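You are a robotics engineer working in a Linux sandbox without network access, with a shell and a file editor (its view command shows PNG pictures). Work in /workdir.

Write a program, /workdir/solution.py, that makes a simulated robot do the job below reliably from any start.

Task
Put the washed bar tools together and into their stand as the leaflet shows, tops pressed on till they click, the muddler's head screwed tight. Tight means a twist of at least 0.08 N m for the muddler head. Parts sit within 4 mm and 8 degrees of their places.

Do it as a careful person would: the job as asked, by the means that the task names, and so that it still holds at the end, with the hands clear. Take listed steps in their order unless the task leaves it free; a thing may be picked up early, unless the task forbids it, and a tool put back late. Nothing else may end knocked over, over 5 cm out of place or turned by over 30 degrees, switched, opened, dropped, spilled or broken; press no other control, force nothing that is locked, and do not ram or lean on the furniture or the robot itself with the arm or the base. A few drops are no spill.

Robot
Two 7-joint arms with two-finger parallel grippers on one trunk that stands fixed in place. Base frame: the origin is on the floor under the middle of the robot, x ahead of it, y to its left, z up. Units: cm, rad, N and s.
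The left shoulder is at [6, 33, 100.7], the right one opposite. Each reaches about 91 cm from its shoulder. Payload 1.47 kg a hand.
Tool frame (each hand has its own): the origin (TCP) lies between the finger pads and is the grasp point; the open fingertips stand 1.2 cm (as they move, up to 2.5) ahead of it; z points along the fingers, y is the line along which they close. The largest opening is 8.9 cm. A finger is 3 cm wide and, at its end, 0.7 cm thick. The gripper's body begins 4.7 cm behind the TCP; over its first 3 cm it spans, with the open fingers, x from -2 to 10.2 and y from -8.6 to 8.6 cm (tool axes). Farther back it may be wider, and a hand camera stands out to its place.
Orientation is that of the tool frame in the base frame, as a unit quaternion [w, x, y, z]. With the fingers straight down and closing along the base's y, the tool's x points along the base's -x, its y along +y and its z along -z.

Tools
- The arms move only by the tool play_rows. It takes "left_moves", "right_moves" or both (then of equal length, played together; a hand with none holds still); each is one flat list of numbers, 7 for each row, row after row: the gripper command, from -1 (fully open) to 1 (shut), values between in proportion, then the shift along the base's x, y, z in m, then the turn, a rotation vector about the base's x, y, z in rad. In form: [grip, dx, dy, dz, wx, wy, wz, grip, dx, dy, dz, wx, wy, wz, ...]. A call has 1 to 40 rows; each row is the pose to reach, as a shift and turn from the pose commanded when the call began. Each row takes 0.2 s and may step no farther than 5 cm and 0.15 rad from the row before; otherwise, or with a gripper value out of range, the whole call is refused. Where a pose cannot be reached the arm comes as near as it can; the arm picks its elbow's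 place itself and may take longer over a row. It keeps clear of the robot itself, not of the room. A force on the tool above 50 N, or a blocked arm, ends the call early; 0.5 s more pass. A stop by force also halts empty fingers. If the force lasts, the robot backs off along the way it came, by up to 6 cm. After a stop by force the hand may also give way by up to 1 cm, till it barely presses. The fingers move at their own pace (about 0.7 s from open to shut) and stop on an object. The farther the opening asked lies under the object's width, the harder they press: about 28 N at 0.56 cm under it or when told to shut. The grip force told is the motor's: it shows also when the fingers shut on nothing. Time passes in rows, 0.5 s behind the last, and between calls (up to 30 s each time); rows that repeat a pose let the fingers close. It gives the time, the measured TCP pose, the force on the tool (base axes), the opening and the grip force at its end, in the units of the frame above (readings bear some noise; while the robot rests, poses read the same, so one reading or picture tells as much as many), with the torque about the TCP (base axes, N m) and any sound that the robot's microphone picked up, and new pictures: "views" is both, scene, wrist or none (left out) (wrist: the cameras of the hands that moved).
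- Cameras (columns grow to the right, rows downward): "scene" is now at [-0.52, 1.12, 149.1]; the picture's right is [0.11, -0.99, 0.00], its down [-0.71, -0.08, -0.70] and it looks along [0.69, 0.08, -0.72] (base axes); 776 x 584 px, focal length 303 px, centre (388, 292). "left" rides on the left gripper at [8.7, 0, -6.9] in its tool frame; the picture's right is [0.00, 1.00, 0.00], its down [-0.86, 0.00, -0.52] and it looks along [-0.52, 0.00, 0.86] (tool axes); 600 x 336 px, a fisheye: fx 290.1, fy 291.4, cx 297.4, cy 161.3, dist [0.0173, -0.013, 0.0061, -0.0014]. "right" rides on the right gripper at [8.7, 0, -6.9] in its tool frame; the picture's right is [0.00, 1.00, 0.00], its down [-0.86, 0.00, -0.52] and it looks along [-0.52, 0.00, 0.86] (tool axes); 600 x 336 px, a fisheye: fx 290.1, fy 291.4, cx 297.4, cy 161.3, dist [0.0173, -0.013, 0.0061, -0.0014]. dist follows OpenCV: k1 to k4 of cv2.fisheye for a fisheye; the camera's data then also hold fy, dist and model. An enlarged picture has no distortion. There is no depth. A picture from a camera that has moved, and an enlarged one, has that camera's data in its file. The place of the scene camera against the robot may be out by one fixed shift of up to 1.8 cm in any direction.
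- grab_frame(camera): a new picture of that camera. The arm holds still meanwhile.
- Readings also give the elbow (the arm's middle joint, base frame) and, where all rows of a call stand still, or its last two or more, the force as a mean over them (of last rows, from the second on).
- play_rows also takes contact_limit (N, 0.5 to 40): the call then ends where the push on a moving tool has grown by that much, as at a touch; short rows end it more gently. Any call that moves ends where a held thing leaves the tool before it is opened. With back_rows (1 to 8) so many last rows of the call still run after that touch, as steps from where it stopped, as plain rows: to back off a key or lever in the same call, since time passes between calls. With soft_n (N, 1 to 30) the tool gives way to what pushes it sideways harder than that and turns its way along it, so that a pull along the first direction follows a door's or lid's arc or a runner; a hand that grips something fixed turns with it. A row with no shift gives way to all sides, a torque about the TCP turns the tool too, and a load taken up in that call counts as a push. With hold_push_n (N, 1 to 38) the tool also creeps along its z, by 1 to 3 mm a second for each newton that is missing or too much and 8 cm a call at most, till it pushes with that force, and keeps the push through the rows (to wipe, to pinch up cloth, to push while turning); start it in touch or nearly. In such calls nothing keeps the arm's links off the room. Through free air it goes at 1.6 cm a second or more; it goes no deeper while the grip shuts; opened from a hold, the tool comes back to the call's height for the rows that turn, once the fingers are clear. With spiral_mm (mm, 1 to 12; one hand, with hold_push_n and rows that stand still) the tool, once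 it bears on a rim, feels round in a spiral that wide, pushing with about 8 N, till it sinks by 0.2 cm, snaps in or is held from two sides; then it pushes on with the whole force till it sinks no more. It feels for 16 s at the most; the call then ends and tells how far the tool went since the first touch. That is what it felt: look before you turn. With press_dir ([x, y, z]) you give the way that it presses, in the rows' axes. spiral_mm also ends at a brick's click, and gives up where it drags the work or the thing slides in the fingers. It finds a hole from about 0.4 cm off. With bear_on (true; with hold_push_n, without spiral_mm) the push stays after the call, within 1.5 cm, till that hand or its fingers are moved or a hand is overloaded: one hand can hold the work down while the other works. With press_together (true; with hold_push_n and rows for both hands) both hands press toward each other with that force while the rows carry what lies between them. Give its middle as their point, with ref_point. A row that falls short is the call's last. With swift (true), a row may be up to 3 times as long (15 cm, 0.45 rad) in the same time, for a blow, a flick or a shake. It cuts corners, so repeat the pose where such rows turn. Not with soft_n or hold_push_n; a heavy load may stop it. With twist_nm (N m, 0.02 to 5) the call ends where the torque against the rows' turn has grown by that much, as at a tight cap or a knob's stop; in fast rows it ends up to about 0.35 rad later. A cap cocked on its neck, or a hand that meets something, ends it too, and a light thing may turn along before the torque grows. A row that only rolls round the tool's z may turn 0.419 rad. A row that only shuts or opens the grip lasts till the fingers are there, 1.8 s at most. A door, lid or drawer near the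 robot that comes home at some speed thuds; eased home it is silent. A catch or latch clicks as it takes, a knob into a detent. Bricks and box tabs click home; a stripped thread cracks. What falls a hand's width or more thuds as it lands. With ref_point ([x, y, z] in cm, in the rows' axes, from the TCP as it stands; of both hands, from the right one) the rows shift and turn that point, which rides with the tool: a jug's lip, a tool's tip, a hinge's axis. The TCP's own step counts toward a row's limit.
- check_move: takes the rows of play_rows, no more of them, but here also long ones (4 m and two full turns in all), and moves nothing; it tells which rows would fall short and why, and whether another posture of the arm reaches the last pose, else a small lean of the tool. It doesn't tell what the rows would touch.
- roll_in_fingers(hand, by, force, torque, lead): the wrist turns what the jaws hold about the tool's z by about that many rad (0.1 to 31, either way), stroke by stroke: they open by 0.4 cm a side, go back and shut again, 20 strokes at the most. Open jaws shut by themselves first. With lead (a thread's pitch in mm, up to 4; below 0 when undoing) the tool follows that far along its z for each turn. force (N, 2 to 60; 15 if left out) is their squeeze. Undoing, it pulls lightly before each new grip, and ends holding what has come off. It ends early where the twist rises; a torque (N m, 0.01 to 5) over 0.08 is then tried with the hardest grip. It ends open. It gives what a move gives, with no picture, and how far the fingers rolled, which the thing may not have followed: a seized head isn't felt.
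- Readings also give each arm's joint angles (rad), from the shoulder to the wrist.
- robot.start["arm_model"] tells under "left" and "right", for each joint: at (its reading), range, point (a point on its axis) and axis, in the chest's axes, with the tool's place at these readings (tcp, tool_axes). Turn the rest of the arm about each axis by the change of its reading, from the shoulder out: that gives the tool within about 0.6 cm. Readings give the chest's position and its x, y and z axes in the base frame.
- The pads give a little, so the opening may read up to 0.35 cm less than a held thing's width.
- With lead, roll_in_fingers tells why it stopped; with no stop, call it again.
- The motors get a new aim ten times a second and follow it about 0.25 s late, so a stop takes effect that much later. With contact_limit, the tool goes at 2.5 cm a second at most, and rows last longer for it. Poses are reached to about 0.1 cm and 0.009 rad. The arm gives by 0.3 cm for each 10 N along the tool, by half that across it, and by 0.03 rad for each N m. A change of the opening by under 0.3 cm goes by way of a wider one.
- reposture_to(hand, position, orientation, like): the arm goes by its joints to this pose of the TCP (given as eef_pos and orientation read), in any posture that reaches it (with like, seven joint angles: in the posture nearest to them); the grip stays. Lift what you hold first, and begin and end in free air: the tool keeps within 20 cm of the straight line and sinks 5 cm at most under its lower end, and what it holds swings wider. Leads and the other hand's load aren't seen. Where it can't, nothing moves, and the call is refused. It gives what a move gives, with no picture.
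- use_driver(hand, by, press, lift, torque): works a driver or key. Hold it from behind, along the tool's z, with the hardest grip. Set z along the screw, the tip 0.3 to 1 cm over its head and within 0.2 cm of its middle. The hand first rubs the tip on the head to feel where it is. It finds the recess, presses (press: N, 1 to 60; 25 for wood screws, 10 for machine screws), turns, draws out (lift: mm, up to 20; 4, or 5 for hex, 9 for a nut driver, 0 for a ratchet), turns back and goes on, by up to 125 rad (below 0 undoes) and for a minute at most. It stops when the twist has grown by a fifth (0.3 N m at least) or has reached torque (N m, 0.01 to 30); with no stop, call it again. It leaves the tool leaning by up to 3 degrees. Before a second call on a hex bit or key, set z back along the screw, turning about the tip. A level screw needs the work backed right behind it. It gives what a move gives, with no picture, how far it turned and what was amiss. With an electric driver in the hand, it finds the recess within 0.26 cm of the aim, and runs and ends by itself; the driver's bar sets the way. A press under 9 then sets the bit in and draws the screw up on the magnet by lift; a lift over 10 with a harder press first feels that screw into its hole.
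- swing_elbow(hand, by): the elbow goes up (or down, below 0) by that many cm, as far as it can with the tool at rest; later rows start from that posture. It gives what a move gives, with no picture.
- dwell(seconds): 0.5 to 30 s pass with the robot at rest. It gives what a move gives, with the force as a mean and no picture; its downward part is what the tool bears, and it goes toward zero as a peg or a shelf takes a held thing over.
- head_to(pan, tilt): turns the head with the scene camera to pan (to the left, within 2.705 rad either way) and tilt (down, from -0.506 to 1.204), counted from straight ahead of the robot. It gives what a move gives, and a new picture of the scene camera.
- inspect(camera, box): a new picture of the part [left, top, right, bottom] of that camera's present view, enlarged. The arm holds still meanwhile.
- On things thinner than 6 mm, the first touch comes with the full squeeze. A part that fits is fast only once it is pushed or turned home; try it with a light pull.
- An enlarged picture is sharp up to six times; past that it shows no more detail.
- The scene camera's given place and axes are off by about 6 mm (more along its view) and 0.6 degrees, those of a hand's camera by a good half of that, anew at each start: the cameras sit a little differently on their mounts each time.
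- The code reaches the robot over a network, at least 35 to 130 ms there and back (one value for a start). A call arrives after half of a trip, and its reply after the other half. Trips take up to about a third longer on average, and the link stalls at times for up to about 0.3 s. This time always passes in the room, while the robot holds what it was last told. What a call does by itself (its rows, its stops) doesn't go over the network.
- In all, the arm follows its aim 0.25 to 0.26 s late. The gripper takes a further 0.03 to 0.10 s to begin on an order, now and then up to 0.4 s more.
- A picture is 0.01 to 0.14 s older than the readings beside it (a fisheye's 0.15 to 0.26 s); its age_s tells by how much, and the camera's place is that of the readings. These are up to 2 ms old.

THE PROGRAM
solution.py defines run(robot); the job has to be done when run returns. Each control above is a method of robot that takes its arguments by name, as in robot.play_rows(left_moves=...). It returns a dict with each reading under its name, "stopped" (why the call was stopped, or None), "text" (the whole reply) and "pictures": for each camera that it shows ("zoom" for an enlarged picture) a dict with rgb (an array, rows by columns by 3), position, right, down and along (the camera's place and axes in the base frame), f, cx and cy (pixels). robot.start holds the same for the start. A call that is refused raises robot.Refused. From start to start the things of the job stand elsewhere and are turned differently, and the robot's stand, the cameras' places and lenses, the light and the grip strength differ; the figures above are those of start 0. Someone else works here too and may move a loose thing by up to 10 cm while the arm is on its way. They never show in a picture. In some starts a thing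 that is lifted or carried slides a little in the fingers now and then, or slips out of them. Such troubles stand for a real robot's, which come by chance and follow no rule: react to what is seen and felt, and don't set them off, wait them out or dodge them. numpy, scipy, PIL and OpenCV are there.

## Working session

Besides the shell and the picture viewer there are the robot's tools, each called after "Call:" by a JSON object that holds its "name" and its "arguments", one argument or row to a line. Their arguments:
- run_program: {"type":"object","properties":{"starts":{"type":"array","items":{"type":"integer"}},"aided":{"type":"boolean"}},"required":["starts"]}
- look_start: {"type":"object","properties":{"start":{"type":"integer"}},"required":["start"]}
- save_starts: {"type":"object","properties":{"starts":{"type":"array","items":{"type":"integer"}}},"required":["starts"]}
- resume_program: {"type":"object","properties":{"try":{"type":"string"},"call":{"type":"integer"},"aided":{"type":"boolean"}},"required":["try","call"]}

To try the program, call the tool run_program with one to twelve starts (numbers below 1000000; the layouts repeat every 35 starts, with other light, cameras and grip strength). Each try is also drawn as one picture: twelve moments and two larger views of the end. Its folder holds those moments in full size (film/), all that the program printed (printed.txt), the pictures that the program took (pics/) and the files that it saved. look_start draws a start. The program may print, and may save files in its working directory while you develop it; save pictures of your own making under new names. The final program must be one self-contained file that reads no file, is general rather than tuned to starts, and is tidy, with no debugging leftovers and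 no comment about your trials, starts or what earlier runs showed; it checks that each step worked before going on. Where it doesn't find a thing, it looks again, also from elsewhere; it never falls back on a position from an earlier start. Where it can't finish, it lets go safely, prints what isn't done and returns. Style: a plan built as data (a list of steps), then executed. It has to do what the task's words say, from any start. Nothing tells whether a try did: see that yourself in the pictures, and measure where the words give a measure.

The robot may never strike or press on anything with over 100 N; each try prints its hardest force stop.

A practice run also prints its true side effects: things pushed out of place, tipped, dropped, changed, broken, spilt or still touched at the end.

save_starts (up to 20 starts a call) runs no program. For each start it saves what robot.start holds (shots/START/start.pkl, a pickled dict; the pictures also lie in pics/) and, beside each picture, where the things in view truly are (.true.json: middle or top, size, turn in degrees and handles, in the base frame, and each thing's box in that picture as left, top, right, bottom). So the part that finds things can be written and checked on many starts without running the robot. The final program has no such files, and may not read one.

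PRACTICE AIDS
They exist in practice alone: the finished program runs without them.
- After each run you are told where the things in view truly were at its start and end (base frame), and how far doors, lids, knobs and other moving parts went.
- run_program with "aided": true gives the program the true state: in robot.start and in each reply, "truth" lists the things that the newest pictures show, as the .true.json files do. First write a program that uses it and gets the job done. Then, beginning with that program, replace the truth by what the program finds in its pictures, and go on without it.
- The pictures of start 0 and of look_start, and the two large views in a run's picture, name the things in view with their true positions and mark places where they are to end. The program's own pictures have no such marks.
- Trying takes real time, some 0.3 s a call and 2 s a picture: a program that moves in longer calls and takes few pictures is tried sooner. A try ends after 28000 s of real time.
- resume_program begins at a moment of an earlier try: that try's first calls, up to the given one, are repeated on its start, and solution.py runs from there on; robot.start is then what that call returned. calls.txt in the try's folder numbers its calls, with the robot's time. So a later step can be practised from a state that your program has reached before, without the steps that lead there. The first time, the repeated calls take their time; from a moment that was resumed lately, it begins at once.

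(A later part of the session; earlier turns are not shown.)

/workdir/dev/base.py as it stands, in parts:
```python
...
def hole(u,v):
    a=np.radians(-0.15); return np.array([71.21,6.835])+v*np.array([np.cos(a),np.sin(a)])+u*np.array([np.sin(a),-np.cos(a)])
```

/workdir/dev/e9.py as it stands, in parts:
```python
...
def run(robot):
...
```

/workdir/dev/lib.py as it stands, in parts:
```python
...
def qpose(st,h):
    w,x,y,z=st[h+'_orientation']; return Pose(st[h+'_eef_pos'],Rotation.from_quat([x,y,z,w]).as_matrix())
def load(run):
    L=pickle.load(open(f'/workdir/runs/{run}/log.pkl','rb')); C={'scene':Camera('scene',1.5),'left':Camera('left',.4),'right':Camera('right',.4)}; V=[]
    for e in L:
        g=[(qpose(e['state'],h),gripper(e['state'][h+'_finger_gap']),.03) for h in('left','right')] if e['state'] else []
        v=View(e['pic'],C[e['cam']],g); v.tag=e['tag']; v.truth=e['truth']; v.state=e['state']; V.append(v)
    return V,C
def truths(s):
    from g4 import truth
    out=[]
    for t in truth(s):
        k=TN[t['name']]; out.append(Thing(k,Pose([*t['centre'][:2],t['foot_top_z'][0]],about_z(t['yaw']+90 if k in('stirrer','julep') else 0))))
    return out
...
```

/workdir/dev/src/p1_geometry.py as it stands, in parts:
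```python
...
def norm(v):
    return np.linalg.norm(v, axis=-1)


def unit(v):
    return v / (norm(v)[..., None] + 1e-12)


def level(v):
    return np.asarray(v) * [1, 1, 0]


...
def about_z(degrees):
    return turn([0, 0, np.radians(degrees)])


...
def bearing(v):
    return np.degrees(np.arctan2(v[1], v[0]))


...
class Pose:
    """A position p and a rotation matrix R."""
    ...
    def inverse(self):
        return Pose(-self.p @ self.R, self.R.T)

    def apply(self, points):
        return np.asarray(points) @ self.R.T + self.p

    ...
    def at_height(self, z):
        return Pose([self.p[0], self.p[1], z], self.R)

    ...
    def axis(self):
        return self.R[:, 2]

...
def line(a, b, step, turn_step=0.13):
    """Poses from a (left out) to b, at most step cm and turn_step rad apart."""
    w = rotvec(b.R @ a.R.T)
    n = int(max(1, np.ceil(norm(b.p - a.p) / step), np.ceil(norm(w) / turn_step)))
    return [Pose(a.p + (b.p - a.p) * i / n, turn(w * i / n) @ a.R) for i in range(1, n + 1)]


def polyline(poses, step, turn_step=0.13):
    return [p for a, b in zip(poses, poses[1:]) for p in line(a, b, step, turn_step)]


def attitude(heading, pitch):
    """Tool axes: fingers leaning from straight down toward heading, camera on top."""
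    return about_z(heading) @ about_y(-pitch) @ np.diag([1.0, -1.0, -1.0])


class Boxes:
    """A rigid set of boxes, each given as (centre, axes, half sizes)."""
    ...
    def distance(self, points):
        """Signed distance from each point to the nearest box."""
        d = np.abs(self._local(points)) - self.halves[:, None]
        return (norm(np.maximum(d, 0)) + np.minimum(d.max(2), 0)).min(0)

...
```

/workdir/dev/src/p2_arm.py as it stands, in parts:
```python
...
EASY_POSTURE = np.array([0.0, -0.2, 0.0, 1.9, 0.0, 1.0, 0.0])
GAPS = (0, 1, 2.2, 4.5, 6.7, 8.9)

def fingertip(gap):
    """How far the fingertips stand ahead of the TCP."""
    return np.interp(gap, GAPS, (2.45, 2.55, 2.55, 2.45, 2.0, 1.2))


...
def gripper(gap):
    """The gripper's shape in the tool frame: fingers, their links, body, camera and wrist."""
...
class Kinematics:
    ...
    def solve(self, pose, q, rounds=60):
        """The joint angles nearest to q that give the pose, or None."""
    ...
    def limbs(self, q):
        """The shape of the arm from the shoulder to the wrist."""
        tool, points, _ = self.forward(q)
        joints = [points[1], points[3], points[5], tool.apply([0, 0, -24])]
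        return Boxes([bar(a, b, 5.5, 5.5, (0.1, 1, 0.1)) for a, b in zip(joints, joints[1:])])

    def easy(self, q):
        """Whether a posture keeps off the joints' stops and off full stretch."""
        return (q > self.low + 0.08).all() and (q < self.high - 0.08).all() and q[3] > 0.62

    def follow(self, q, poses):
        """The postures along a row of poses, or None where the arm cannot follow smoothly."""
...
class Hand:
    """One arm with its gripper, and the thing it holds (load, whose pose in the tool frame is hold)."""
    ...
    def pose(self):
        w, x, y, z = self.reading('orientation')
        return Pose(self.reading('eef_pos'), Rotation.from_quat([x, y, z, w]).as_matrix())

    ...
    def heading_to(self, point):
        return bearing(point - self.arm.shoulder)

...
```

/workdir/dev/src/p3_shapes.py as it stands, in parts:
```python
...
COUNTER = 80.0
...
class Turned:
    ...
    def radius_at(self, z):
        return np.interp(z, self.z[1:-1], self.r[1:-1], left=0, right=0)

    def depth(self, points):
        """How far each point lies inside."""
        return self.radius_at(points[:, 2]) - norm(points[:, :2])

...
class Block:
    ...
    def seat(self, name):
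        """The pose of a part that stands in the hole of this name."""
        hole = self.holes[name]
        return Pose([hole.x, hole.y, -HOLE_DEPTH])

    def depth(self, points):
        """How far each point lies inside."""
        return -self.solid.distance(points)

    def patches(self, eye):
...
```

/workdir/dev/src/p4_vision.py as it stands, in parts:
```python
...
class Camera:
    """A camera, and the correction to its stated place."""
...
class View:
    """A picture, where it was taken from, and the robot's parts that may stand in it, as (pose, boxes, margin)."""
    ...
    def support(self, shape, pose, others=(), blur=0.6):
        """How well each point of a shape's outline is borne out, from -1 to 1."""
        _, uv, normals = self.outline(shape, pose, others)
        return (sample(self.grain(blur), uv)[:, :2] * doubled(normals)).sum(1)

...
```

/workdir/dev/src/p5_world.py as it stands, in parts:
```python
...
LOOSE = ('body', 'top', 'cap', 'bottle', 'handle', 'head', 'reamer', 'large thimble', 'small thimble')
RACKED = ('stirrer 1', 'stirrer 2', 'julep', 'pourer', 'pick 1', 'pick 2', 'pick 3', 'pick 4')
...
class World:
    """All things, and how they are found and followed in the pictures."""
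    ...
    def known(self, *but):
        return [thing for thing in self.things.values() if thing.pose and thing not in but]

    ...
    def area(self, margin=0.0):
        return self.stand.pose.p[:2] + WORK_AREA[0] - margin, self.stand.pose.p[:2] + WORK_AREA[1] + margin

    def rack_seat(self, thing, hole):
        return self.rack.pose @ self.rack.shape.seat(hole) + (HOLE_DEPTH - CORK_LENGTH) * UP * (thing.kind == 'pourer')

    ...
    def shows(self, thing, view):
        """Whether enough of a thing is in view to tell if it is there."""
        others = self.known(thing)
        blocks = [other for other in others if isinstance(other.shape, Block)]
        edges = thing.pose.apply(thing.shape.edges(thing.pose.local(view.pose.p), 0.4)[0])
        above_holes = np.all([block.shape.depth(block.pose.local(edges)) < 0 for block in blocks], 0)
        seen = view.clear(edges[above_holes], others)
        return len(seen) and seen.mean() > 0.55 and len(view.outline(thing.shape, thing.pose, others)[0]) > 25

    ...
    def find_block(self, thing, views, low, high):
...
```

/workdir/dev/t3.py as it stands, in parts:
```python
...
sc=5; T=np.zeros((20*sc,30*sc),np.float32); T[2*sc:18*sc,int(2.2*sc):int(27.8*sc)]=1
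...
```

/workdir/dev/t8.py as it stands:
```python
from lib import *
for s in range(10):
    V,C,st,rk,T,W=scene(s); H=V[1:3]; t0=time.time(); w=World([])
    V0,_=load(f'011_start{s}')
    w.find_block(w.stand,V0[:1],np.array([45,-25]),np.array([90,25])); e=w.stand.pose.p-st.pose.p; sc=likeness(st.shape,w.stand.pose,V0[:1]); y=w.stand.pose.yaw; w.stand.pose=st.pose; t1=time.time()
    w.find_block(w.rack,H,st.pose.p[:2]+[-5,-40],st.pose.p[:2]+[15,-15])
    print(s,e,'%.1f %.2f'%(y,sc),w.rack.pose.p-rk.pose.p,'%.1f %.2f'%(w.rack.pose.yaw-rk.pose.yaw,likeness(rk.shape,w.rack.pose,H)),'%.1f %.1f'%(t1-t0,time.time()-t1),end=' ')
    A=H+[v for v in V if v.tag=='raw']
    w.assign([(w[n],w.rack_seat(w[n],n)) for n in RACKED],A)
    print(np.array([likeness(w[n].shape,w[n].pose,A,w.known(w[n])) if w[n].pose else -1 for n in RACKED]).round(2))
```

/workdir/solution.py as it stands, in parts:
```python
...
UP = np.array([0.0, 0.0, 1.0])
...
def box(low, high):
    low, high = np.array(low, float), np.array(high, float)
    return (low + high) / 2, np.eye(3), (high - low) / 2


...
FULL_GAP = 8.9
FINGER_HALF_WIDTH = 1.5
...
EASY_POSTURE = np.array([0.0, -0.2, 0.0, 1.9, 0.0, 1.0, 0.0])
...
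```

```bash
cd /workdir/dev; python - <<'E'
s=open('src/p3_shapes.py').read()
s=s.replace('''        return -self.solid.distance(points)
''','''        off_holes = [norm(points[:, :2] - [hole.x, hole.y]) - hole.radius for hole in self.holes.values()]
        return np.min([-self.solid.distance(points), *off_holes], 0)
''')
open('src/p3_shapes.py','w').write(s)
s=open('src/p5_world.py').read()
s=s.replace("block.shape.depth(block.pose.local(edges)) < 0 for","block.shape.solid.distance(block.pose.local(edges)) > 0 for")
open('src/p5_world.py','w').write(s)
E
python t8.py | cut -c60-
cat > src/p6_planner.py <<'E'


# --------------------------------------------------------------------------
# Planning grips and paths that touch nothing else
# --------------------------------------------------------------------------

# For each kind: heights of the fingers' lowest corner over its foot, and leans of the tool, best first.
GRIPS = {
    'body': ((6.5, 7.6), (30, 20, 40)), 'top': ((3.85,), (25, 15, 35)), 'cap': ((0.5,), (25, 15, 35)),
    'bottle': ((7.7,), (30, 20, 40)), 'pourer': ((1.85,), (20, 28, 12, 36)), 'handle': ((9, 10.4), (30, 20, 40)),
    'head': ((0.7,), (22, 30, 14, 38)), 'reamer': ((7.3,), (30, 20, 40)), 'large thimble': ((4, 4.8), (30, 20, 40)),
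    'small thimble': ((3.6,), (30, 20, 40)), 'pick': ((5.9,), (33, 25, 40, 17)),
    'stirrer': ((9.4, 8), (33, 25, 40)), 'julep': ((3.7,), (40, 56, 63)),
}
# Boxes in the stand's frame that are taken to be full of other things.
BEYOND_WORK_AREA = Boxes([box([-23, 44, -5], [40, 99, 4]), box([-23, -99, -5], [40, -46, 4]),
                          box([17, -99, -5], [40, -39, 32]), box([31, -99, -5], [60, 99, 60])])
AMPLE, TIGHT = 1.2, 0.45
CRUISE = 97.0

Grip = namedtuple('Grip', 'tool width')
Way = namedtuple('Way', 'hand tool hover opening posture room merit')
Transfer = namedtuple('Transfer', 'grip pick place')


def corner_grip(shape, height, pitch):
    """A grip on the part's flanks, as the tool's pose in the part's frame and the width held."""
    R = attitude(0, pitch)
    span = height + np.linspace(0.1, min(4.5, 3 / np.sin(np.radians(pitch))), 20)
    width = round(2 * float(shape.radius_at(span).max()), 2)
    return Grip(Pose([-0.4, 0, height] - R @ [-FINGER_HALF_WIDTH, 0, fingertip(width)], R), width)


def cross_grip(shape, height, pitch, depth):
    """A grip across the part, whose axis passes that deep between the fingers."""
    R = attitude(0, pitch)
    width = round(2 * float(shape.radius_at(height + np.linspace(-1.4, 1.4, 15)).max()), 2)
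    return Grip(Pose(height * UP - R @ [0, 0, fingertip(width) - depth], R), width)


def grips(thing):
    return [corner_grip(thing.shape, height, pitch) for height, pitch in itertools.product(*GRIPS[thing.kind])]


def spun(pose, degrees):
    return pose @ Pose(R=about_z(degrees))


def lowest(tool, gap):
    return tool.apply(gripper(gap).skin)[:, 2].min()


class Space:
    """Everything that a hand must keep clear of."""

    def __init__(self, world, *ignored, extra=()):
        things = world.known(*ignored)
        self.stand = world.stand.pose
        self.blocks = [thing for thing in things if isinstance(thing.shape, Block)]
        clouds = [thing.cloud() for thing in things if thing not in self.blocks]
        clouds += [thing.pose.apply(thing.shape.skin + 2 * thing.shape.skin_normals)
                   for thing in things if thing.kind in ('carafe', 'kettle')]
        self.points = np.vstack([*clouds, *extra, np.zeros((1, 3))])
        self.tree = cKDTree(self.points)

    def over_surfaces(self, points):
        """How far each point is from the counter and the blocks."""
        return np.min([points[:, 2] - COUNTER,
                       *(block.shape.solid.distance(block.pose.local(points)) for block in self.blocks)], 0)

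    def room(self, tool, gap):
        """The gripper's clearance, up to 3; fingertips may come four times nearer to a support."""
        shape = gripper(gap)
        skin = tool.apply(shape.skin)
        low = skin[:, 2] < COUNTER + 7
        surfaces = self.over_surfaces(skin[low]) * np.where(shape.skin[low, 2] > -1, 4, 1)
        beyond = BEYOND_WORK_AREA.distance(self.stand.local(skin[::5])) + TIGHT
        return min(clearance(self.points, tool, gap), surfaces.min(initial=3), beyond.min())

    def room_for_part(self, shape, pose):
        cloud = pose.apply(shape.skin[::2])
        return min(self.tree.query(cloud, distance_upper_bound=3)[0].min(), self.over_surfaces(cloud).min(), 3)

    def room_for_arm(self, hand, posture):
        return hand.arm.limbs(posture).distance(self.points[::3]).min()


def clearance(points, tool, gap):
    """The distance from the gripper to the nearest of the points, up to 3."""
    shape, local = gripper(gap), tool.local(points)
    local = local[((local > shape.skin.min(0) - 3) & (local < shape.skin.max(0) + 3)).all(1)]
    return min(3, shape.distance(local).min(initial=3))


class Planner:
    def __init__(self, world):
        self.world = world

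    def posture(self, hand, tool):
        """An easy posture for a pose of the tool, or None."""
        for roll in (0, 2, -2)[:1 if tool.R[2, 0] > 0.15 and tool.axis[0] > 0 else 3]:
            q = hand.arm.solve(tool, EASY_POSTURE + [-np.radians(hand.heading_to(tool.p)), 0, 0, 0, 0, 0, roll], 30)
            if q is not None and hand.arm.easy(q):
                return q
        return None

    def way(self, hand, thing, pose, grip, space, posture=None):
        """The roomiest way for the hand to come to, or leave, a grip on the thing at this pose."""
        tool = pose @ grip.tool
        room = min(space.room(tool + z * UP, grip.width) for z in (0, 1.5, 3, 5))
        if room < TIGHT:
            return None
        posture = self.posture(hand, tool) if posture is None else posture
        if posture is None or space.room_for_arm(hand, posture) < 1:
            return None
        cloud, ahead = pose.apply(thing.shape.skin), unit(level(tool.axis))
        back = (cloud @ ahead).min() - (tool.apply([FINGER_HALF_WIDTH, 0, 2.55]) @ ahead) - 1.2
        exits = [UP * (cloud[:, 2].max() + 1.2 - lowest(tool, grip.width))]
        if tool.axis @ ahead > 0.3:
            exits += [tool.axis * back / (tool.axis @ ahead), ahead * back]
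        best = None
        for rank, (shift, slack) in enumerate(itertools.product(exits, (1.8, 1.2))):
            opening, hover = min(round(grip.width + slack, 2), FULL_GAP), tool + shift
            path = [tool, *polyline([tool, hover, hover + 3 * UP], 1.3)]
            if min(clearance(cloud, p, opening) for p in path) < 0.25:
                continue
            free = min(room, *(space.room(p, opening) for p in path))
            strain = np.abs(posture - EASY_POSTURE)[[2, 4, 6]].sum() + 2 * max(0, 1.1 - posture[3])
            merit = min(free, 1.6) - 0.05 * rank - 0.12 * strain - 0.3 * (abs(posture[5]) < 0.12)
            if free >= TIGHT and (not best or merit > best.merit) and hand.arm.follow(posture, path[::2] + path[-1:]):
                best = Way(hand, tool, hover, opening, posture, free, merit)
            if best and best.room >= min(room, 1.6) - 0.1:
                break
        return best

    def ways(self, hand, thing, pose, grip, space, spins=None):
        """The ways to a grip for turns about the part's axis, by turn; it stops at the first good one."""
        natural = hand.heading_to(pose.p) - pose.yaw
        found = {}
        for spin in spins or [natural + 15 * n for n in (0, 1, -1, 2, -2, 3, -3, 4, -4, 5, -5, 6, -6)]:
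            way = self.way(hand, thing, spun(pose, spin), grip, space)
            if way:
                found[spin] = way
                if way.room >= 1.6:
                    break
        return found

    def best_way(self, hand, thing, pose, grip, space, spins=None):
        return max(self.ways(hand, thing, pose, grip, space, spins).values(), key=lambda w: w.merit, default=None)

    def transfer(self, thing, goal):
        """The best hand, grip and ways to take a thing and bring it to the goal, or None."""
        space, best, best_merit = Space(self.world, thing), None, -np.inf
        hands = sorted(self.world.hands, key=lambda hand: -hand.side * (thing.pose.p[1] + goal.p[1]))
        for (h, hand), (g, grip) in itertools.product(enumerate(hands), enumerate(grips(thing))):
            for spins in [[s] for s in (0, 12, -12, 24, -24, 36, -36)] if thing.shape.blade else [None]:
                pick = self.best_way(hand, thing, thing.pose, grip, space, spins)
                place = pick and self.best_way(hand, thing, goal, grip, space, spins)
                if place:
                    merit = min(pick.merit, place.merit) + 0.2 * (pick.merit + place.merit) - 0.04 * g - 0.05 * h
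                    if merit > best_merit:
                        best, best_merit = Transfer(grip, pick, place), merit
            if best and min(best.pick.room, best.place.room) >= AMPLE:
                break
        return best

    def route(self, hand, start, posture, goal, gap, space):
        """The corners of a clear path that the arm can follow, and its last posture; a load is kept low."""
        def clear(tool):
            if hand.load:
                return space.room(tool, gap) > 1.5 and space.room_for_part(hand.load.shape, tool @ hand.hold) > 1.3
            return space.room(tool, gap) > 2.5

        floor = min(start.p[2], goal.p[2])
        if not hand.load:
            floor = CRUISE + max(pose.p[2] - lowest(pose, gap) for pose in (start, goal))
        for height, pull in itertools.product(np.arange(floor, 122, 1.0), (0, 7, 14)):
            a, b = (pose.at_height(max(height, pose.p[2])) for pose in (start, goal))
            middle = line(a, b, norm(b.p - a.p) / 1.99 + 1e-6, 9)[0] + [-pull, 0, 0]
            if pull and hand.load and middle.p[0] < self.world.area()[0][0] + 6:
                continue
            across = [a, middle, b] if pull else [a, b]
            if all(clear(tool) for tool in [a, b, *polyline(across, 1.5)]):
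                postures = hand.arm.follow(posture, polyline([start, *across, goal], 2.5))
                if postures and min(space.room_for_arm(hand, q) for q in postures[::3]) > 1:
                    return [*across, goal], postures[-1]
        return None, None
E
cat > t9.py <<'E'
from lib import *
from g4 import truth
class FakeLink:
    def __init__(s,st): s.readings=st
def world_for(s):
    st=pickle.load(open(f'../shots/{s}/start.pkl','rb')); L=FakeLink(st); H=[Hand(L,'left'),Hand(L,'right')]; w=World(H); T=truths(s)
    S=pickle.load(open('stands.pkl','rb'))[s]; w.stand.pose=Pose([*S,84]); j=[t for t in T if t.kind=='julep'][0]; w.rack.pose=j.pose+[0,0,3.2]
    for t in T:
        if t.kind in LOOSE: w[t.kind].pose=t.pose
    for n in RACKED: w[n].pose=w.rack_seat(w[n],n)
    for k,p in(('red syrup',(-5.2,38.2)),('green syrup',(-13.7,40.7)),('carafe',(19.75,15.15)),('kettle',(25.4,-10.4)),('cup 1',(10,-51.5)),('cup 2',(-5,-55))): w[k].pose=w.stand.pose+[*p,-4]
    return w,H
ORDER=['body','top','cap','stirrer 1','stirrer 2','julep','reamer','handle','bottle','pourer','head','large thimble','small thimble','pick 1','pick 2','pick 3','pick 4']
ON={'top':('body',8.9),'cap':('top',3.7),'pourer':('bottle',8),'head':('handle',12.9)}
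if __name__=='__main__':
  for s in eval(sys.argv[1]):
    w,H=world_for(s); P=Planner(w); out=[]; t0=time.time()
    print(s,w.stand.pose.p,[n for n in LOOSE if not w[n].pose])
    for n in ORDER:
        t=w[n]; goal=w[ON[n][0]].pose+ON[n][1]*UP if n in ON else w.stand.pose@w.stand.shape.seat(n)
        if not t.pose: t.pose=goal; continue
        tr=P.transfer(t,goal)
        if not tr: out.append(f'{n}:NONE')
        else:
            h=tr.pick.hand; sp=Space(w,t); r1,q=P.route(h,Pose([38,h.side*48,114],attitude(-h.side*10,30)),h.arm.solve(Pose([38,h.side*48,114],attitude(-h.side*10,30)),EASY_POSTURE),tr.pick.hover,tr.pick.opening,Space(w))
            h.load,h.hold=t,tr.grip.tool.inverse(); lift=1.6 if t.pose.p[2]<80.3 else 4.8
            r2,q=P.route(h,tr.pick.tool+lift*UP,tr.pick.posture if q is None else h.arm.solve(tr.pick.tool+lift*UP,q),tr.place.tool+(3.2 if n in ON else 4.8)*UP,tr.grip.width,sp); h.load=None
            hd=lambda y:bearing(y.tool.axis)
            flag=('' if r1 else ' NOROUTE1')+(' z%.0f/%d'%((r2[0]@h.hold).p[2],len(r2)) if r2 else ' NOROUTE2')
            if len(sys.argv)>2 or 'NO' in flag or min(tr.pick.room,tr.place.room)<.9: out.append('%s:%s p%.0f h%.0f/%.0f r%.1f/%.1f%s'%(n,h.name[0],180-tr.pick.tool.tilt,hd(tr.pick),hd(tr.place),tr.pick.room,tr.place.room,flag))
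        t.pose=goal
    print('   %.0fs'%(time.time()-t0),'; '.join(out),flush=True)
E
cat > t10.py <<'E'
from lib import *
out={s:np.array(v[0][:2]) for s,v in pickle.load(open('cal011.pkl','rb')).items()}
for s in range(10,20):
    st=pickle.load(open(f'../shots/{s}/start.pkl','rb')); v=View(st['pictures']['scene'],Camera('scene',1),[(qpose(st,h),gripper(8.9),.3) for h in('left','right')]); w=World([])
    w.find_block(w.stand,[v],np.array([45,-25]),np.array([90,25])); p=w.stand.pose.p[:2] if w.stand.pose else np.zeros(2)
    out[s]=np.round((p-[1.2,1.8])/5)*5+[1.2,1.8]; print(s,p,out[s])
pickle.dump(out,open('stands.pkl','wb'))
E
python t10.py; python t9.py "[0,3]" v
```

```text
1 0.60 4.5 2.6 [0.85 0.84 0.73 0.55 0.78 0.72 0.74 0.68]
.0 0.71 4.8 2.5 [0.84 0.86 0.7  0.58 0.71 0.71 0.69 0.64]
.0 0.66 3.9 2.8 [0.84 0.86 0.74 0.55 0.71 0.67 0.71 0.61]
.63 2.8 3.3 [0.82 0.84 0.72 0.55 0.69 0.66 0.69 0.64]
.0 0.68 2.2 2.5 [0.87 0.86 0.76 0.58 0.67 0.73 0.73 0.7 ]
1 0.64 4.8 2.9 [0.85 0.87 0.76 0.55 0.75 0.69 0.72 0.58]
0.1 0.67 3.4 2.7 [0.88 0.87 0.76 0.57 0.7  0.69 0.72 0.69]
0 0.70 5.0 2.5 [0.82 0.8  0.78 0.58 0.76 0.69 0.75 0.75]
0.67 4.2 2.9 [ 0.89  0.85  0.74 -1.    0.81  0.73  0.76  0.67]
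.64 3.3 3.1 [0.87 0.85 0.75 0.56 0.7  0.71 0.7  0.68]
10 [73.545  5.207] [71.2  6.8]
11 [66.541 12.891] [66.2 11.8]
12 [69.543  7.337] [71.2  6.8]
13 [72.678 -3.125] [71.2 -3.2]
14 [62.853  7.807] [61.2  6.8]
15 [56.13   7.628] [56.2  6.8]
16 [63.18   3.432] [61.2  1.8]
17 [56.269 -8.095] [56.2 -8.2]
18 [68.155 -8.421] [66.2 -8.2]
19 [65.357  6.338] [66.2  6.8]
0 [71.213  6.819 84.   ] []
   100s body:l p30 h-4/-15 r3.0/3.0 z86/3; top:l p25 h-5/-15 r3.0/3.0 z89/4; cap:NONE; stirrer 1:r p33 h-20/-12 r2.5/3.0 z85/3; stirrer 2:r p33 h16/24 r3.0/2.3 z85/3; julep:NONE; reamer:r p30 h30/23 r3.0/2.1 z86/3; handle:l p30 h-18/-12 r3.0/1.6 z86/3; bottle:l p30 h0/-7 r3.0/1.6 z86/3; pourer:NONE; head:l p22 h-38/-27 r2.1/1.0 z84/4; large thimble:l p30 h-32/-17 r1.9/3.0 z88/3; small thimble:r p40 h40/66 r3.0/1.1 z86/3; pick 1:r p33 h17/33 r2.2/1.9 z85/3; pick 2:r p17 h10/-60 r2.1/1.2 z85/3; pick 3:r p40 h15/72 r2.0/1.0 z85/3; pick 4:r p40 h8/85 r3.0/1.1 z85/3
3 [61.195 -3.235 84.   ] []
   91s body:l p30 h-9/-26 r2.2/2.7 z92/3; top:l p25 h-10/-26 r2.3/3.0 z96/3; cap:NONE; stirrer 1:r p33 h0/0 r1.5/3.0 z85/3; stirrer 2:r p33 h12/12 r3.0/2.1 z85/3; julep:NONE; reamer:r p30 h-7/18 r3.0/2.1 z86/3; handle:l p30 h-22/-8 r3.0/1.6 z86/3; bottle:l p30 h-18/-3 r2.9/1.5 z86/4; pourer:NONE; head:l p22 h-53/-38 r2.1/1.0 z84/4; large thimble:l p30 h-29/-29 r3.0/3.0 z86/3; small thimble:r p40 h33/64 r3.0/1.3 z88/3; pick 1:r p33 h11/30 r2.6/1.9 z85/3; pick 2:l p25 h-55/-70 r1.6/1.0 z85/3; pick 3:r p40 h10/23 r3.0/0.7 z85/3; pick 4:r p40 h2/94 r3.0/1.2 z85/3
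```

```bash
cd /workdir/dev; python - <<'E'
s=open('src/p6_planner.py').read()
s=s.replace('''        clouds = [thing.cloud() for thing in things if thing not in self.blocks]
''','''        clouds = [thing.cloud() for thing in things if thing not in self.blocks and thing is not host]
''').replace("def __init__(self, world, *ignored, extra=()):","def __init__(self, world, *ignored, host=None, extra=()):").replace('''        self.stand = world.stand.pose
''','''        self.stand = world.stand.pose
        self.host = host.cloud() if host else np.zeros((0, 3))
''').replace('''    """Everything that a hand must keep clear of."""''','''    """Everything that a hand must keep clear of; the fingers may come close to the host of their part."""''')
s=s.replace("cloud, ahead = pose.apply(thing.shape.skin), unit(level(tool.axis))","cloud, ahead = np.vstack([pose.apply(thing.shape.skin), space.host]), unit(level(tool.axis))").replace("for p in path) < 0.25","for p in path) < 0.2")
s=s.replace('''    def transfer(self, thing, goal):''','''    def transfer(self, thing, goal, host=None):''').replace('''        space, best, best_merit = Space(self.world, thing), None, -np.inf
''','''        here, there = Space(self.world, thing), Space(self.world, thing, host=host)
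        best, best_merit = None, -np.inf
''').replace("thing.pose, grip, space, spins)","thing.pose, grip, here, spins)").replace("goal, grip, space, spins)","goal, grip, there, spins)")
s=s.replace("'pick': ((5.9,),","'pick': ((6.7, 5.9),")
open('src/p6_planner.py','w').write(s)
E
sed -i 's/tr=P.transfer(t,goal)/tr=P.transfer(t,goal,w[ON[n][0]] if n in ON else None)/' t9.py
cat > t10.py <<'E'
from t9 import *
w,H=world_for(0); P=Planner(w)
for n in ORDER[:5]: w[n].pose=w[ON[n][0]].pose+ON[n][1]*UP if n in ON else w.stand.pose@w.stand.shape.seat(n)
t=w['julep']; goal=w.stand.pose@w.stand.shape.seat('julep'); sp=Space(w,t)
for hh,p in itertools.product((3.6,4.4),(33,40,48,56,63)):
    g=corner_grip(t.shape,hh,p)
    print(hh,p,g.width,*['%d:%.1f/%.1f/%.1f'%(s,sp.room(spun(t.pose,s)@g.tool,g.width+1.2),sp.room(spun(goal,s)@g.tool,g.width+1.2),clearance(t.cloud(),spun(t.pose,s)@g.tool,g.width+1.2)) for s in(-12,0,12,24,36,48,60)])
import cProfile,pstats
t=w['pick 2']; goal=w.stand.pose@w.stand.shape.seat('pick 2')
cProfile.run('P.transfer(t,goal)','/tmp/p'); pstats.Stats('/tmp/p').sort_stats('cumtime').print_stats(12)
E
python t10.py | cut -c1-170
```

```text
3.6 33 1.14 -12:1.6/-1.2/0.2 0:1.6/-0.6/0.4 12:1.6/-0.5/0.2 24:1.6/-0.3/0.0 36:1.6/-0.6/-0.2 48:1.6/-1.2/-0.5 60:1.6/-2.2/-0.7
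3.6 40 1.14 -12:0.9/-1.2/0.6 0:1.6/-0.6/0.6 12:0.9/-0.4/0.6 24:0.8/-0.1/0.6 36:1.6/-0.6/0.4 48:1.6/-0.9/0.3 60:1.6/-1.9/0.1
3.6 48 1.14 -12:-0.7/-1.1/0.6 0:1.0/-0.6/0.6 12:-0.7/0.2/0.6 24:-0.6/0.5/0.6 36:0.9/-0.5/0.6 48:0.8/-0.8/0.6 60:1.6/-1.6/0.6
3.6 56 1.14 -12:-1.1/-0.9/0.6 0:-0.6/-0.5/0.6 12:-1.1/0.8/0.6 24:-0.7/1.2/0.6 36:-0.7/-0.1/0.6 48:0.5/-0.6/0.6 60:1.6/-1.3/0.6
3.6 63 1.14 -12:-1.9/-0.6/0.6 0:-1.9/-0.1/0.6 12:-1.9/1.4/0.6 24:-1.9/1.4/0.6 36:-1.6/0.3/0.6 48:0.5/-0.6/0.6 60:1.6/-0.7/0.6
4.4 33 1.14 -12:2.7/-1.0/-0.2 0:3.0/-0.6/0.0 12:2.7/-0.6/-0.2 24:2.7/-0.2/-0.4 36:3.0/-0.6/-0.2 48:3.0/-1.3/-0.3 60:3.0/-2.2/-0.5
4.4 40 1.14 -12:1.4/-1.0/0.3 0:1.9/-0.6/0.4 12:1.4/-0.3/0.3 24:1.4/-0.2/0.1 36:2.2/-0.6/-0.1 48:2.6/-0.9/-0.0 60:3.0/-1.7/0.2
4.4 48 1.14 -12:-0.2/-0.9/0.6 0:1.3/-0.6/0.6 12:-0.2/0.0/0.6 24:-0.2/0.5/0.6 36:1.5/-0.5/0.5 48:1.3/-0.8/0.4 60:2.9/-1.6/0.3
4.4 56 1.14 -12:-1.1/-0.7/0.6 0:0.0/-0.4/0.6 12:-1.1/0.7/0.6 24:-0.7/1.2/0.6 36:-0.1/-0.1/0.6 48:0.5/-0.6/0.6 60:2.5/-1.3/0.6
4.4 63 1.14 -12:-1.2/-0.6/0.6 0:-1.3/-0.1/0.6 12:-1.2/1.3/0.6 24:-1.2/1.7/0.6 36:-1.3/0.3/0.6 48:0.5/-0.6/0.6 60:2.1/-0.8/0.6
Mon Dec 21 21:10:26 2026    /tmp/p

         20431 function calls (20401 primitive calls) in 0.151 seconds

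   Ordered by: cumulative time
   List reduced from 196 to 12 due to restriction <12>

   ncalls  tottime  percall  cumtime  percall filename:lineno(function)
        1    0.000    0.000    0.151    0.151 {built-in method builtins.exec}
        1    0.000    0.000    0.151    0.151 <string>:1(<module>)
        1    0.000    0.000    0.150    0.150 /workdir/dev/src/p6_planner.py:152(transfer)
        2    0.000    0.000    0.131    0.066 /workdir/dev/src/p6_planner.py:149(best_way)
        2    0.000    0.000    0.131    0.066 /workdir/dev/src/p6_planner.py:137(ways)
        2    0.001    0.000    0.131    0.065 /workdir/dev/src/p6_planner.py:108(way)
       22    0.002    0.000    0.063    0.003 /workdir/dev/src/p6_planner.py:72(room)
       36    0.012    0.000    0.055    0.002 /workdir/dev/src/p6_planner.py:89(clearance)
       12    0.002    0.000    0.044    0.004 /workdir/dev/src/p2_arm.py:55(solve)
   104/74    0.000    0.000    0.038    0.001 {built-in method builtins.min}
       16    0.000    0.000    0.036    0.002 /workdir/dev/src/p6_planner.py:128(<genexpr>)
      910    0.034    0.000    0.034    0.000 {method 'reduce' of 'numpy.ufunc' objects}
```

```bash
cd /workdir/dev; cat > t10.py <<'E'
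from t9 import *
w,H=world_for(0); P=Planner(w)
for n in ORDER[:3]+['stirrer 2']: w[n].pose=w[ON[n][0]].pose+ON[n][1]*UP if n in ON else w.stand.pose@w.stand.shape.seat(n)
t=w['julep']; goal=w.stand.pose@w.stand.shape.seat('julep'); sp=Space(w,t)
for hh,p in itertools.product((3.6,4.4),(40,46,52,60)):
    g=corner_grip(t.shape,hh,p)
    print(hh,p,g.width,*['%d:%.1f/%.1f/%.1f'%(s,sp.room(spun(t.pose,s)@g.tool,g.width+1.2),sp.room(spun(goal,s)@g.tool,g.width+1.2),clearance(t.cloud(),spun(t.pose,s)@g.tool,g.width+1.2)) for s in(36,42,48,54,60,66,75,90)])
E
python t10.py | cut -c1-170
```

```text
3.6 40 1.14 36:-0.0/1.6/0.4 42:0.5/1.6/0.3 48:1.1/1.6/0.3 54:1.6/1.5/0.2 60:1.6/0.5/0.1 66:1.6/-0.6/-0.0 75:1.6/-2.2/-0.1 90:1.6/-1.9/-0.2
3.6 46 1.14 36:0.3/1.6/0.6 42:1.0/1.6/0.6 48:1.0/1.6/0.6 54:1.6/1.5/0.6 60:1.6/0.5/0.6 66:1.6/-0.6/0.6 75:1.6/-2.2/0.6 90:1.6/-2.3/0.5
3.6 52 1.14 36:0.1/1.6/0.6 42:-0.1/1.6/0.6 48:0.5/1.6/0.6 54:1.6/1.5/0.6 60:1.6/0.5/0.6 66:1.6/-0.6/0.6 75:1.6/-2.2/0.6 90:1.6/-3.2/0.6
3.6 60 1.14 36:-1.4/1.6/0.6 42:-0.6/1.6/0.6 48:0.5/1.6/0.6 54:1.5/1.6/0.6 60:1.6/0.7/0.6 66:1.6/-1.7/0.6 75:1.6/-2.5/0.6 90:1.6/-3.7/0.6
4.4 40 1.14 36:-0.1/2.0/-0.1 42:0.4/2.2/-0.1 48:1.1/2.3/-0.0 54:1.8/1.5/0.1 60:2.5/0.5/0.2 66:3.0/-0.6/0.1 75:3.0/-2.2/0.0 90:3.0/-2.0/-0.1
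4.4 46 1.14 36:0.3/2.3/0.3 42:1.0/2.4/0.3 48:1.6/2.4/0.2 54:2.1/1.5/0.2 60:3.0/0.5/0.2 66:3.0/-0.6/0.4 75:3.0/-2.2/0.6 90:3.0/-2.7/0.6
4.4 52 1.14 36:0.7/2.5/0.6 42:0.4/2.6/0.6 48:0.7/2.4/0.6 54:1.7/1.5/0.6 60:2.7/0.5/0.6 66:3.0/-0.6/0.6 75:3.0/-2.2/0.6 90:3.0/-3.1/0.6
4.4 60 1.14 36:-0.9/2.7/0.6 42:-0.6/2.6/0.6 48:0.5/2.4/0.6 54:1.6/1.6/0.6 60:2.2/0.6/0.6 66:2.7/-1.7/0.6 75:2.5/-2.2/0.6 90:1.9/-3.7/0.6
```

```bash
cd /workdir/dev; python - <<'E'
s=open('src/p6_planner.py').read()
s=s.replace("'julep': ((3.7,), (40, 56, 63))","'julep': ((3.8,), (46, 54, 60))")
s=s.replace("[[s] for s in (0, 12, -12, 24, -24, 36, -36)] if thing.shape.blade else [None]:","[[s] for s in fan(6, 11)] if thing.shape.blade else [None]:")
s=s.replace('''                        best, best_merit = Transfer(grip, pick, place), merit
            if best and min(best.pick.room, best.place.room) >= AMPLE:
                break
        return best
''','''                        best, best_merit = Transfer(grip, pick, place), merit
                    if min(pick.room, place.room) >= AMPLE:
                        return best
        return best
''')
s=s.replace("[natural + 15 * n for n in (0, 1, -1, 2, -2, 3, -3, 4, -4, 5, -5, 6, -6)]","[natural + turn_by for turn_by in fan(15, 6)]")
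s=s.replace('''def lowest(tool, gap):
    return tool.apply(gripper(gap).skin)[:, 2].min()
''','''def fan(step, count):
    """Angles to both sides of 0, smallest first."""
    return sorted(range(-count * step, count * step + 1, step), key=abs)


def lowest(tool, gap):
    return tool.apply(gripper(gap).skin)[:, 2].min()


def at_cruise(tool, gap):
    """The pose, lifted if need be till the gripper is above all loose things."""
    return tool + max(0, CRUISE - lowest(tool, gap)) * UP
''')
s=s.replace("here, there = Space(self.world, thing), Space(self.world, thing, host=host)","space = Space(self.world, thing, host=host)").replace("grip, here, spins","grip, space, spins").replace("grip, there, spins","grip, space, spins")
s=s.replace('''        return hand.arm.limbs(posture).distance(self.points[::3]).min()
''','''        limbs = hand.arm.limbs(posture)
        over_counter = limbs.skin[self.stand.local(limbs.skin)[:, 0] > WORK_AREA[0][0] - 2]
        return min(limbs.distance(self.points[::3]).min(), over_counter[:, 2].min(initial=np.inf) - COUNTER)
''')
s=s.replace('''        """An easy posture for a pose of the tool, or None."""
        for roll in (0, 2, -2)[:1 if tool.R[2, 0] > 0.15 and tool.axis[0] > 0 else 3]:
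            q = hand.arm.solve(tool, EASY_POSTURE + [-np.radians(hand.heading_to(tool.p)), 0, 0, 0, 0, 0, roll], 30)
''','''        """An easy posture for a pose of the tool, or None."""
        seeds = [EASY_POSTURE + [-np.radians(hand.heading_to(tool.p)), 0, 0, 0, 0, 0, roll] for roll in (0, 2, -2)]
        if tool.axis[2] > -0.3:
            seeds = [LEVEL_POSTURE * [hand.side, 1, hand.side, 1, hand.side, 1, hand.side]]
        elif tool.R[2, 0] > 0.15 and tool.axis[0] > 0:
            seeds = seeds[:1]
        for seed in seeds:
            q = hand.arm.solve(tool, seed, 30)
''')
s=s.replace('''            if free >= TIGHT and (not best or merit > best.merit) and hand.arm.follow(posture, path[::2] + path[-1:]):
''','''            if (free >= TIGHT and (not best or merit > best.merit)
                    and hand.arm.follow(posture, polyline([tool, hover, at_cruise(hover, opening) + UP], 3))):
''')
s=s.replace('''    def way(self, hand, thing, pose, grip, space, posture=None):''','''    def way(self, hand, thing, pose, grip, space):''').replace("posture = self.posture(hand, tool) if posture is None else posture","posture = self.posture(hand, tool)")
s=s.replace('''        exits = [UP * (cloud[:, 2].max() + 1.2 - lowest(tool, grip.width))]
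''','''        exits = [UP * (cloud[:, 2].max() + 1.2 - lowest(tool, grip.width))] if tool.axis[2] < -0.3 else []
''')
s=s.replace("room = min(space.room(tool + z * UP, grip.width) for z in (0, 1.5, 3, 5))","room = min(space.room(tool + z * UP, grip.width) for z in np.arange(0, lift + 0.1, 1.6))").replace("def way(self, hand, thing, pose, grip, space):","def way(self, hand, thing, pose, grip, space, lift=4.8):")
s=s.replace('''    def route(self''','''    def screwing(self, head, handle):
        """Ways for one hand to hold the handle from the front and for the other to turn the head, or None."""
        best, best_merit = None, -np.inf
        for holder, turner in itertools.permutations(self.world.hands):
            space = Space(self.world, handle, head)
            holds = [self.way(holder, handle, spun(handle.pose, heading - handle.pose.yaw),
                              cross_grip(handle.shape, height, pitch, 1.2), space, lift=0)
                     for (height, pitch), heading in itertools.product(HOLDS, fan(8, 4))]
            for hold in sorted(filter(None, holds), key=lambda way: -way.room)[:6]:
                stroke = self.stroke(turner, head, handle, hold)
                merit = stroke and min(hold.room, stroke.way.room, 1.6) + stroke.angle / 100
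                if stroke and merit > best_merit:
                    best, best_merit = (hold, stroke), merit
            if best_merit > AMPLE + 0.6:
                break
        return best

    def stroke(self, hand, head, handle, hold):
        """The longest clockwise turn of the head that keeps clear of the holding hand, or None."""
        holder = hold.tool.apply(gripper(hold.opening).skin)
        space, best = Space(self.world, head, host=handle, extra=[holder]), None
        for grip in grips(head):
            start, posture, room = None, None, 3
            for heading in range(80, -81, -10):
                pose = spun(head.pose, heading - head.pose.yaw)
                tool = pose @ grip.tool
                free = min(space.room(tool + z * UP, grip.width + 1.2) for z in (0, -0.6))
                postures = start and free > 0.8 and hand.arm.follow(posture, [tool])
                if postures and angle < 90:
                    posture, angle, room = postures[-1], angle + 10, min(room, free)
                    if angle >= 40 and (not best or angle + 40 * min(room, 1.6) > best_merit):
                        best, best_merit = Stroke(start._replace(room=room), angle), angle + 40 * min(room, 1.6)
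                else:
                    start = free > 0.8 and self.way(hand, head, pose, grip, space, lift=0)
                    posture, angle, room = start and start.posture, 0, free
        return best

    def route(self''')
s=s.replace("Transfer = namedtuple('Transfer', 'grip pick place')","Transfer = namedtuple('Transfer', 'grip pick place')\nStroke = namedtuple('Stroke', 'way angle')")
s=s.replace("AMPLE, TIGHT =","# Heights on the handle and leans of the tool for holding it while its head is screwed on.\nHOLDS = ((7.6, 88), (8.4, 88), (6.8, 82))\nAMPLE, TIGHT =")
open('src/p6_planner.py','w').write(s)
s=open('src/p2_arm.py').read()
s=s.replace("GAPS = (","LEVEL_POSTURE = np.array([-0.08, 0.72, 0.66, 1.9, -2.8, 0.9, 2.6])\nGAPS = (")
open('src/p2_arm.py','w').write(s)
s=open('t9.py').read()
s=s.replace("'stirrer 1','stirrer 2','julep'","'stirrer 2','julep','stirrer 1'")
s=s.replace("        t.pose=goal\n    print","""        t.pose=goal
        if n=='head':
            t1=time.time(); sc=P.screwing(t,w['handle'])
            out.append('SCREW %s p%.0f h%.0f z%.1f r%.1f %s | p%.0f h%.0f a%d r%.1f %.0fs'%(sc[0].hand.name,180-sc[0].tool.tilt,hd(sc[0]),sc[0].tool.p[2],sc[0].room,sc[0].posture.round(1),180-sc[1].way.tool.tilt,hd(sc[1].way),sc[1].angle,sc[1].way.room,time.time()-t1) if sc else 'SCREW NONE')
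    print""")
open('t9.py','w').write(s)
E
(python t9.py "range(0,10)" > /tmp/o1 2>&1 & python t9.py "range(10,20)" > /tmp/o2 2>&1; wait); cat /tmp/o1 /tmp/o2
```

```text
Still running in the background as job /tmp/bash_jobs.1000/005efab080d2 (pid 3077).
```

```bash
cat /tmp/o1 /tmp/o2
```

```text
0 [71.213  6.819 84.   ] []
   143s SCREW NONE
1 [61.249  6.765 84.   ] []
   103s SCREW NONE; small thimble:r p30 h5/56 r3.0/0.8 z91/4; pick 3:l p25 h-44/-51 r3.0/0.8 z85/3
2 [66.241  6.841 84.   ] []
   141s julep:NONE; SCREW left p88 h0 z89.2 r1.1 [ 0.1  0.7  0.7  2.  -2.5  1.4  2.5] | p14 h50 a90 r1.6 12s
3 [61.195 -3.235 84.   ] []
   94s julep:r p46 h48/48 r0.6/1.8 z95/4; SCREW left p82 h16 z87.8 r0.8 [ 0.5  1.   0.7  1.6 -2.1  1.6  2.3] | p14 h70 a90 r1.0 5s; pick 3:r p25 h10/23 r3.0/0.7 z85/3
4 [71.201 -3.12  84.   ] []
   101s julep:NONE; bottle:l p40 h-20/-14 r2.6/1.8 NOROUTE2; head:l p22 h11/-33 r1.9/2.6 NOROUTE2; SCREW NONE; pick 3:r p33 h7/19 r3.0/0.8 z85/3
10 [71.2  6.8 84. ] []
   157s SCREW left p88 h-8 z88.4 r1.0 [ 0.   0.8  0.6  1.9 -2.8  1.2  2.5] | p22 h40 a70 r1.1 13s
11 [66.2 11.8 84. ] []
   113s SCREW left p82 h0 z87.8 r0.8 [-0.   0.6  0.7  2.1 -2.5  1.2  2.5] | p14 h50 a70 r1.1 5s
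12 [71.2  6.8 84. ] []
   159s SCREW left p88 h0 z89.2 r0.5 [ 0.1  0.8  0.6  1.9 -2.6  1.3  2.5] | p22 h50 a80 r0.9 5s
13 [71.2 -3.2 84. ] []
   84s cap:NONE; SCREW left p88 h0 z89.2 r1.1 [ 0.3  1.   0.6  1.6 -2.5  1.3  2.3] | p14 h50 a90 r1.6 9s; pick 3:r p33 h8/19 r3.0/0.8 z85/3
```

```bash
cd /workdir/dev; kill -- -$(cat /tmp/bash_jobs.1000/005efab080d2/pid); sleep 1; nproc; python -c "import numpy; numpy.show_config()" | grep -i -A3 '"blas"' | head; env | grep -i thread; OMP_NUM_THREADS=1 OPENBLAS_NUM_THREADS=1 python -m cProfile -o /tmp/p t9.py "[3]"; python -c "
import pstats; pstats.Stats('/tmp/p').sort_stats('cumtime').print_stats(28)" | cut -c1-130 | tail -32
```

```text
2
    "blas": {
      "name": "scipy-openblas",
      "found": true,
      "version": "0.3.30",
3 [61.195 -3.235 84.   ] []
   98s julep:r p46 h48/48 r0.6/1.8 z95/4; SCREW left p82 h16 z87.8 r0.8 [ 0.5  1.   0.7  1.6 -2.1  1.6  2.3] | p14 h70 a90 r1.0 7s; pick 3:r p25 h10/23 r3.0/0.7 z85/3

   ncalls  tottime  percall  cumtime  percall filename:lineno(function)
    386/1    0.007    0.000   97.848   97.848 {built-in method builtins.exec}
        1    0.011    0.011   97.847   97.847 t9.py:1(<module>)
      774    0.201    0.000   83.825    0.108 /workdir/dev/src/p6_planner.py:128(way)
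       17    0.004    0.000   79.985    4.705 /workdir/dev/src/p6_planner.py:173(transfer)
      232    0.010    0.000   79.850    0.344 /workdir/dev/src/p6_planner.py:170(best_way)
      232    0.015    0.000   79.839    0.344 /workdir/dev/src/p6_planner.py:158(ways)
    18137    1.301    0.000   66.064    0.004 /workdir/dev/src/p6_planner.py:85(room)
    31266    9.677    0.000   62.118    0.002 /workdir/dev/src/p6_planner.py:104(clearance)
    14073    0.090    0.000   46.604    0.003 /workdir/dev/src/p6_planner.py:148(<genexpr>)
    89308    7.421    0.000   41.210    0.000 /workdir/dev/src/p1_geometry.py:129(distance)
   567929   35.319    0.000   35.319    0.000 {method 'reduce' of 'numpy.ufunc' objects}
76106/56197    0.140    0.000   23.194    0.000 {built-in method builtins.min}
   132166    0.246    0.000   17.678    0.000 {method 'max' of 'numpy.ndarray' objects}
     3012    0.791    0.000   14.835    0.005 /workdir/dev/src/p2_arm.py:56(solve)
     3660    0.079    0.000   12.869    0.004 /workdir/dev/src/p6_planner.py:131(<genexpr>)
   115964    0.452    0.000   11.356    0.000 /workdir/dev/src/p1_geometry.py:26(norm)
       34    0.016    0.000    9.688    0.285 /workdir/dev/src/p6_planner.py:227(route)
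      504    0.030    0.000    9.254    0.018 /workdir/dev/src/p2_arm.py:78(follow)
    89308    7.766    0.000    7.794    0.000 /workdir/dev/src/p1_geometry.py:82(local)
    37126    0.108    0.000    7.579    0.000 {method 'all' of 'numpy.ndarray' objects}
    12095    2.447    0.000    7.497    0.001 /workdir/dev/src/p2_arm.py:46(forward)
        1    0.003    0.003    6.918    6.918 /workdir/dev/src/p6_planner.py:190(screwing)
    89308    6.793    0.000    6.793    0.000 /workdir/dev/src/p1_geometry.py:126(_local)
    14453    0.028    0.000    6.777    0.000 /workdir/dev/src/p6_planner.py:146(<genexpr>)
      277    0.003    0.000    6.022    0.022 {built-in method builtins.all}

numpy/__config__.py:155: UserWarning: Install `pyyaml` for better output
  warnings.warn("Install `pyyaml` for better output", stacklevel=1)
```

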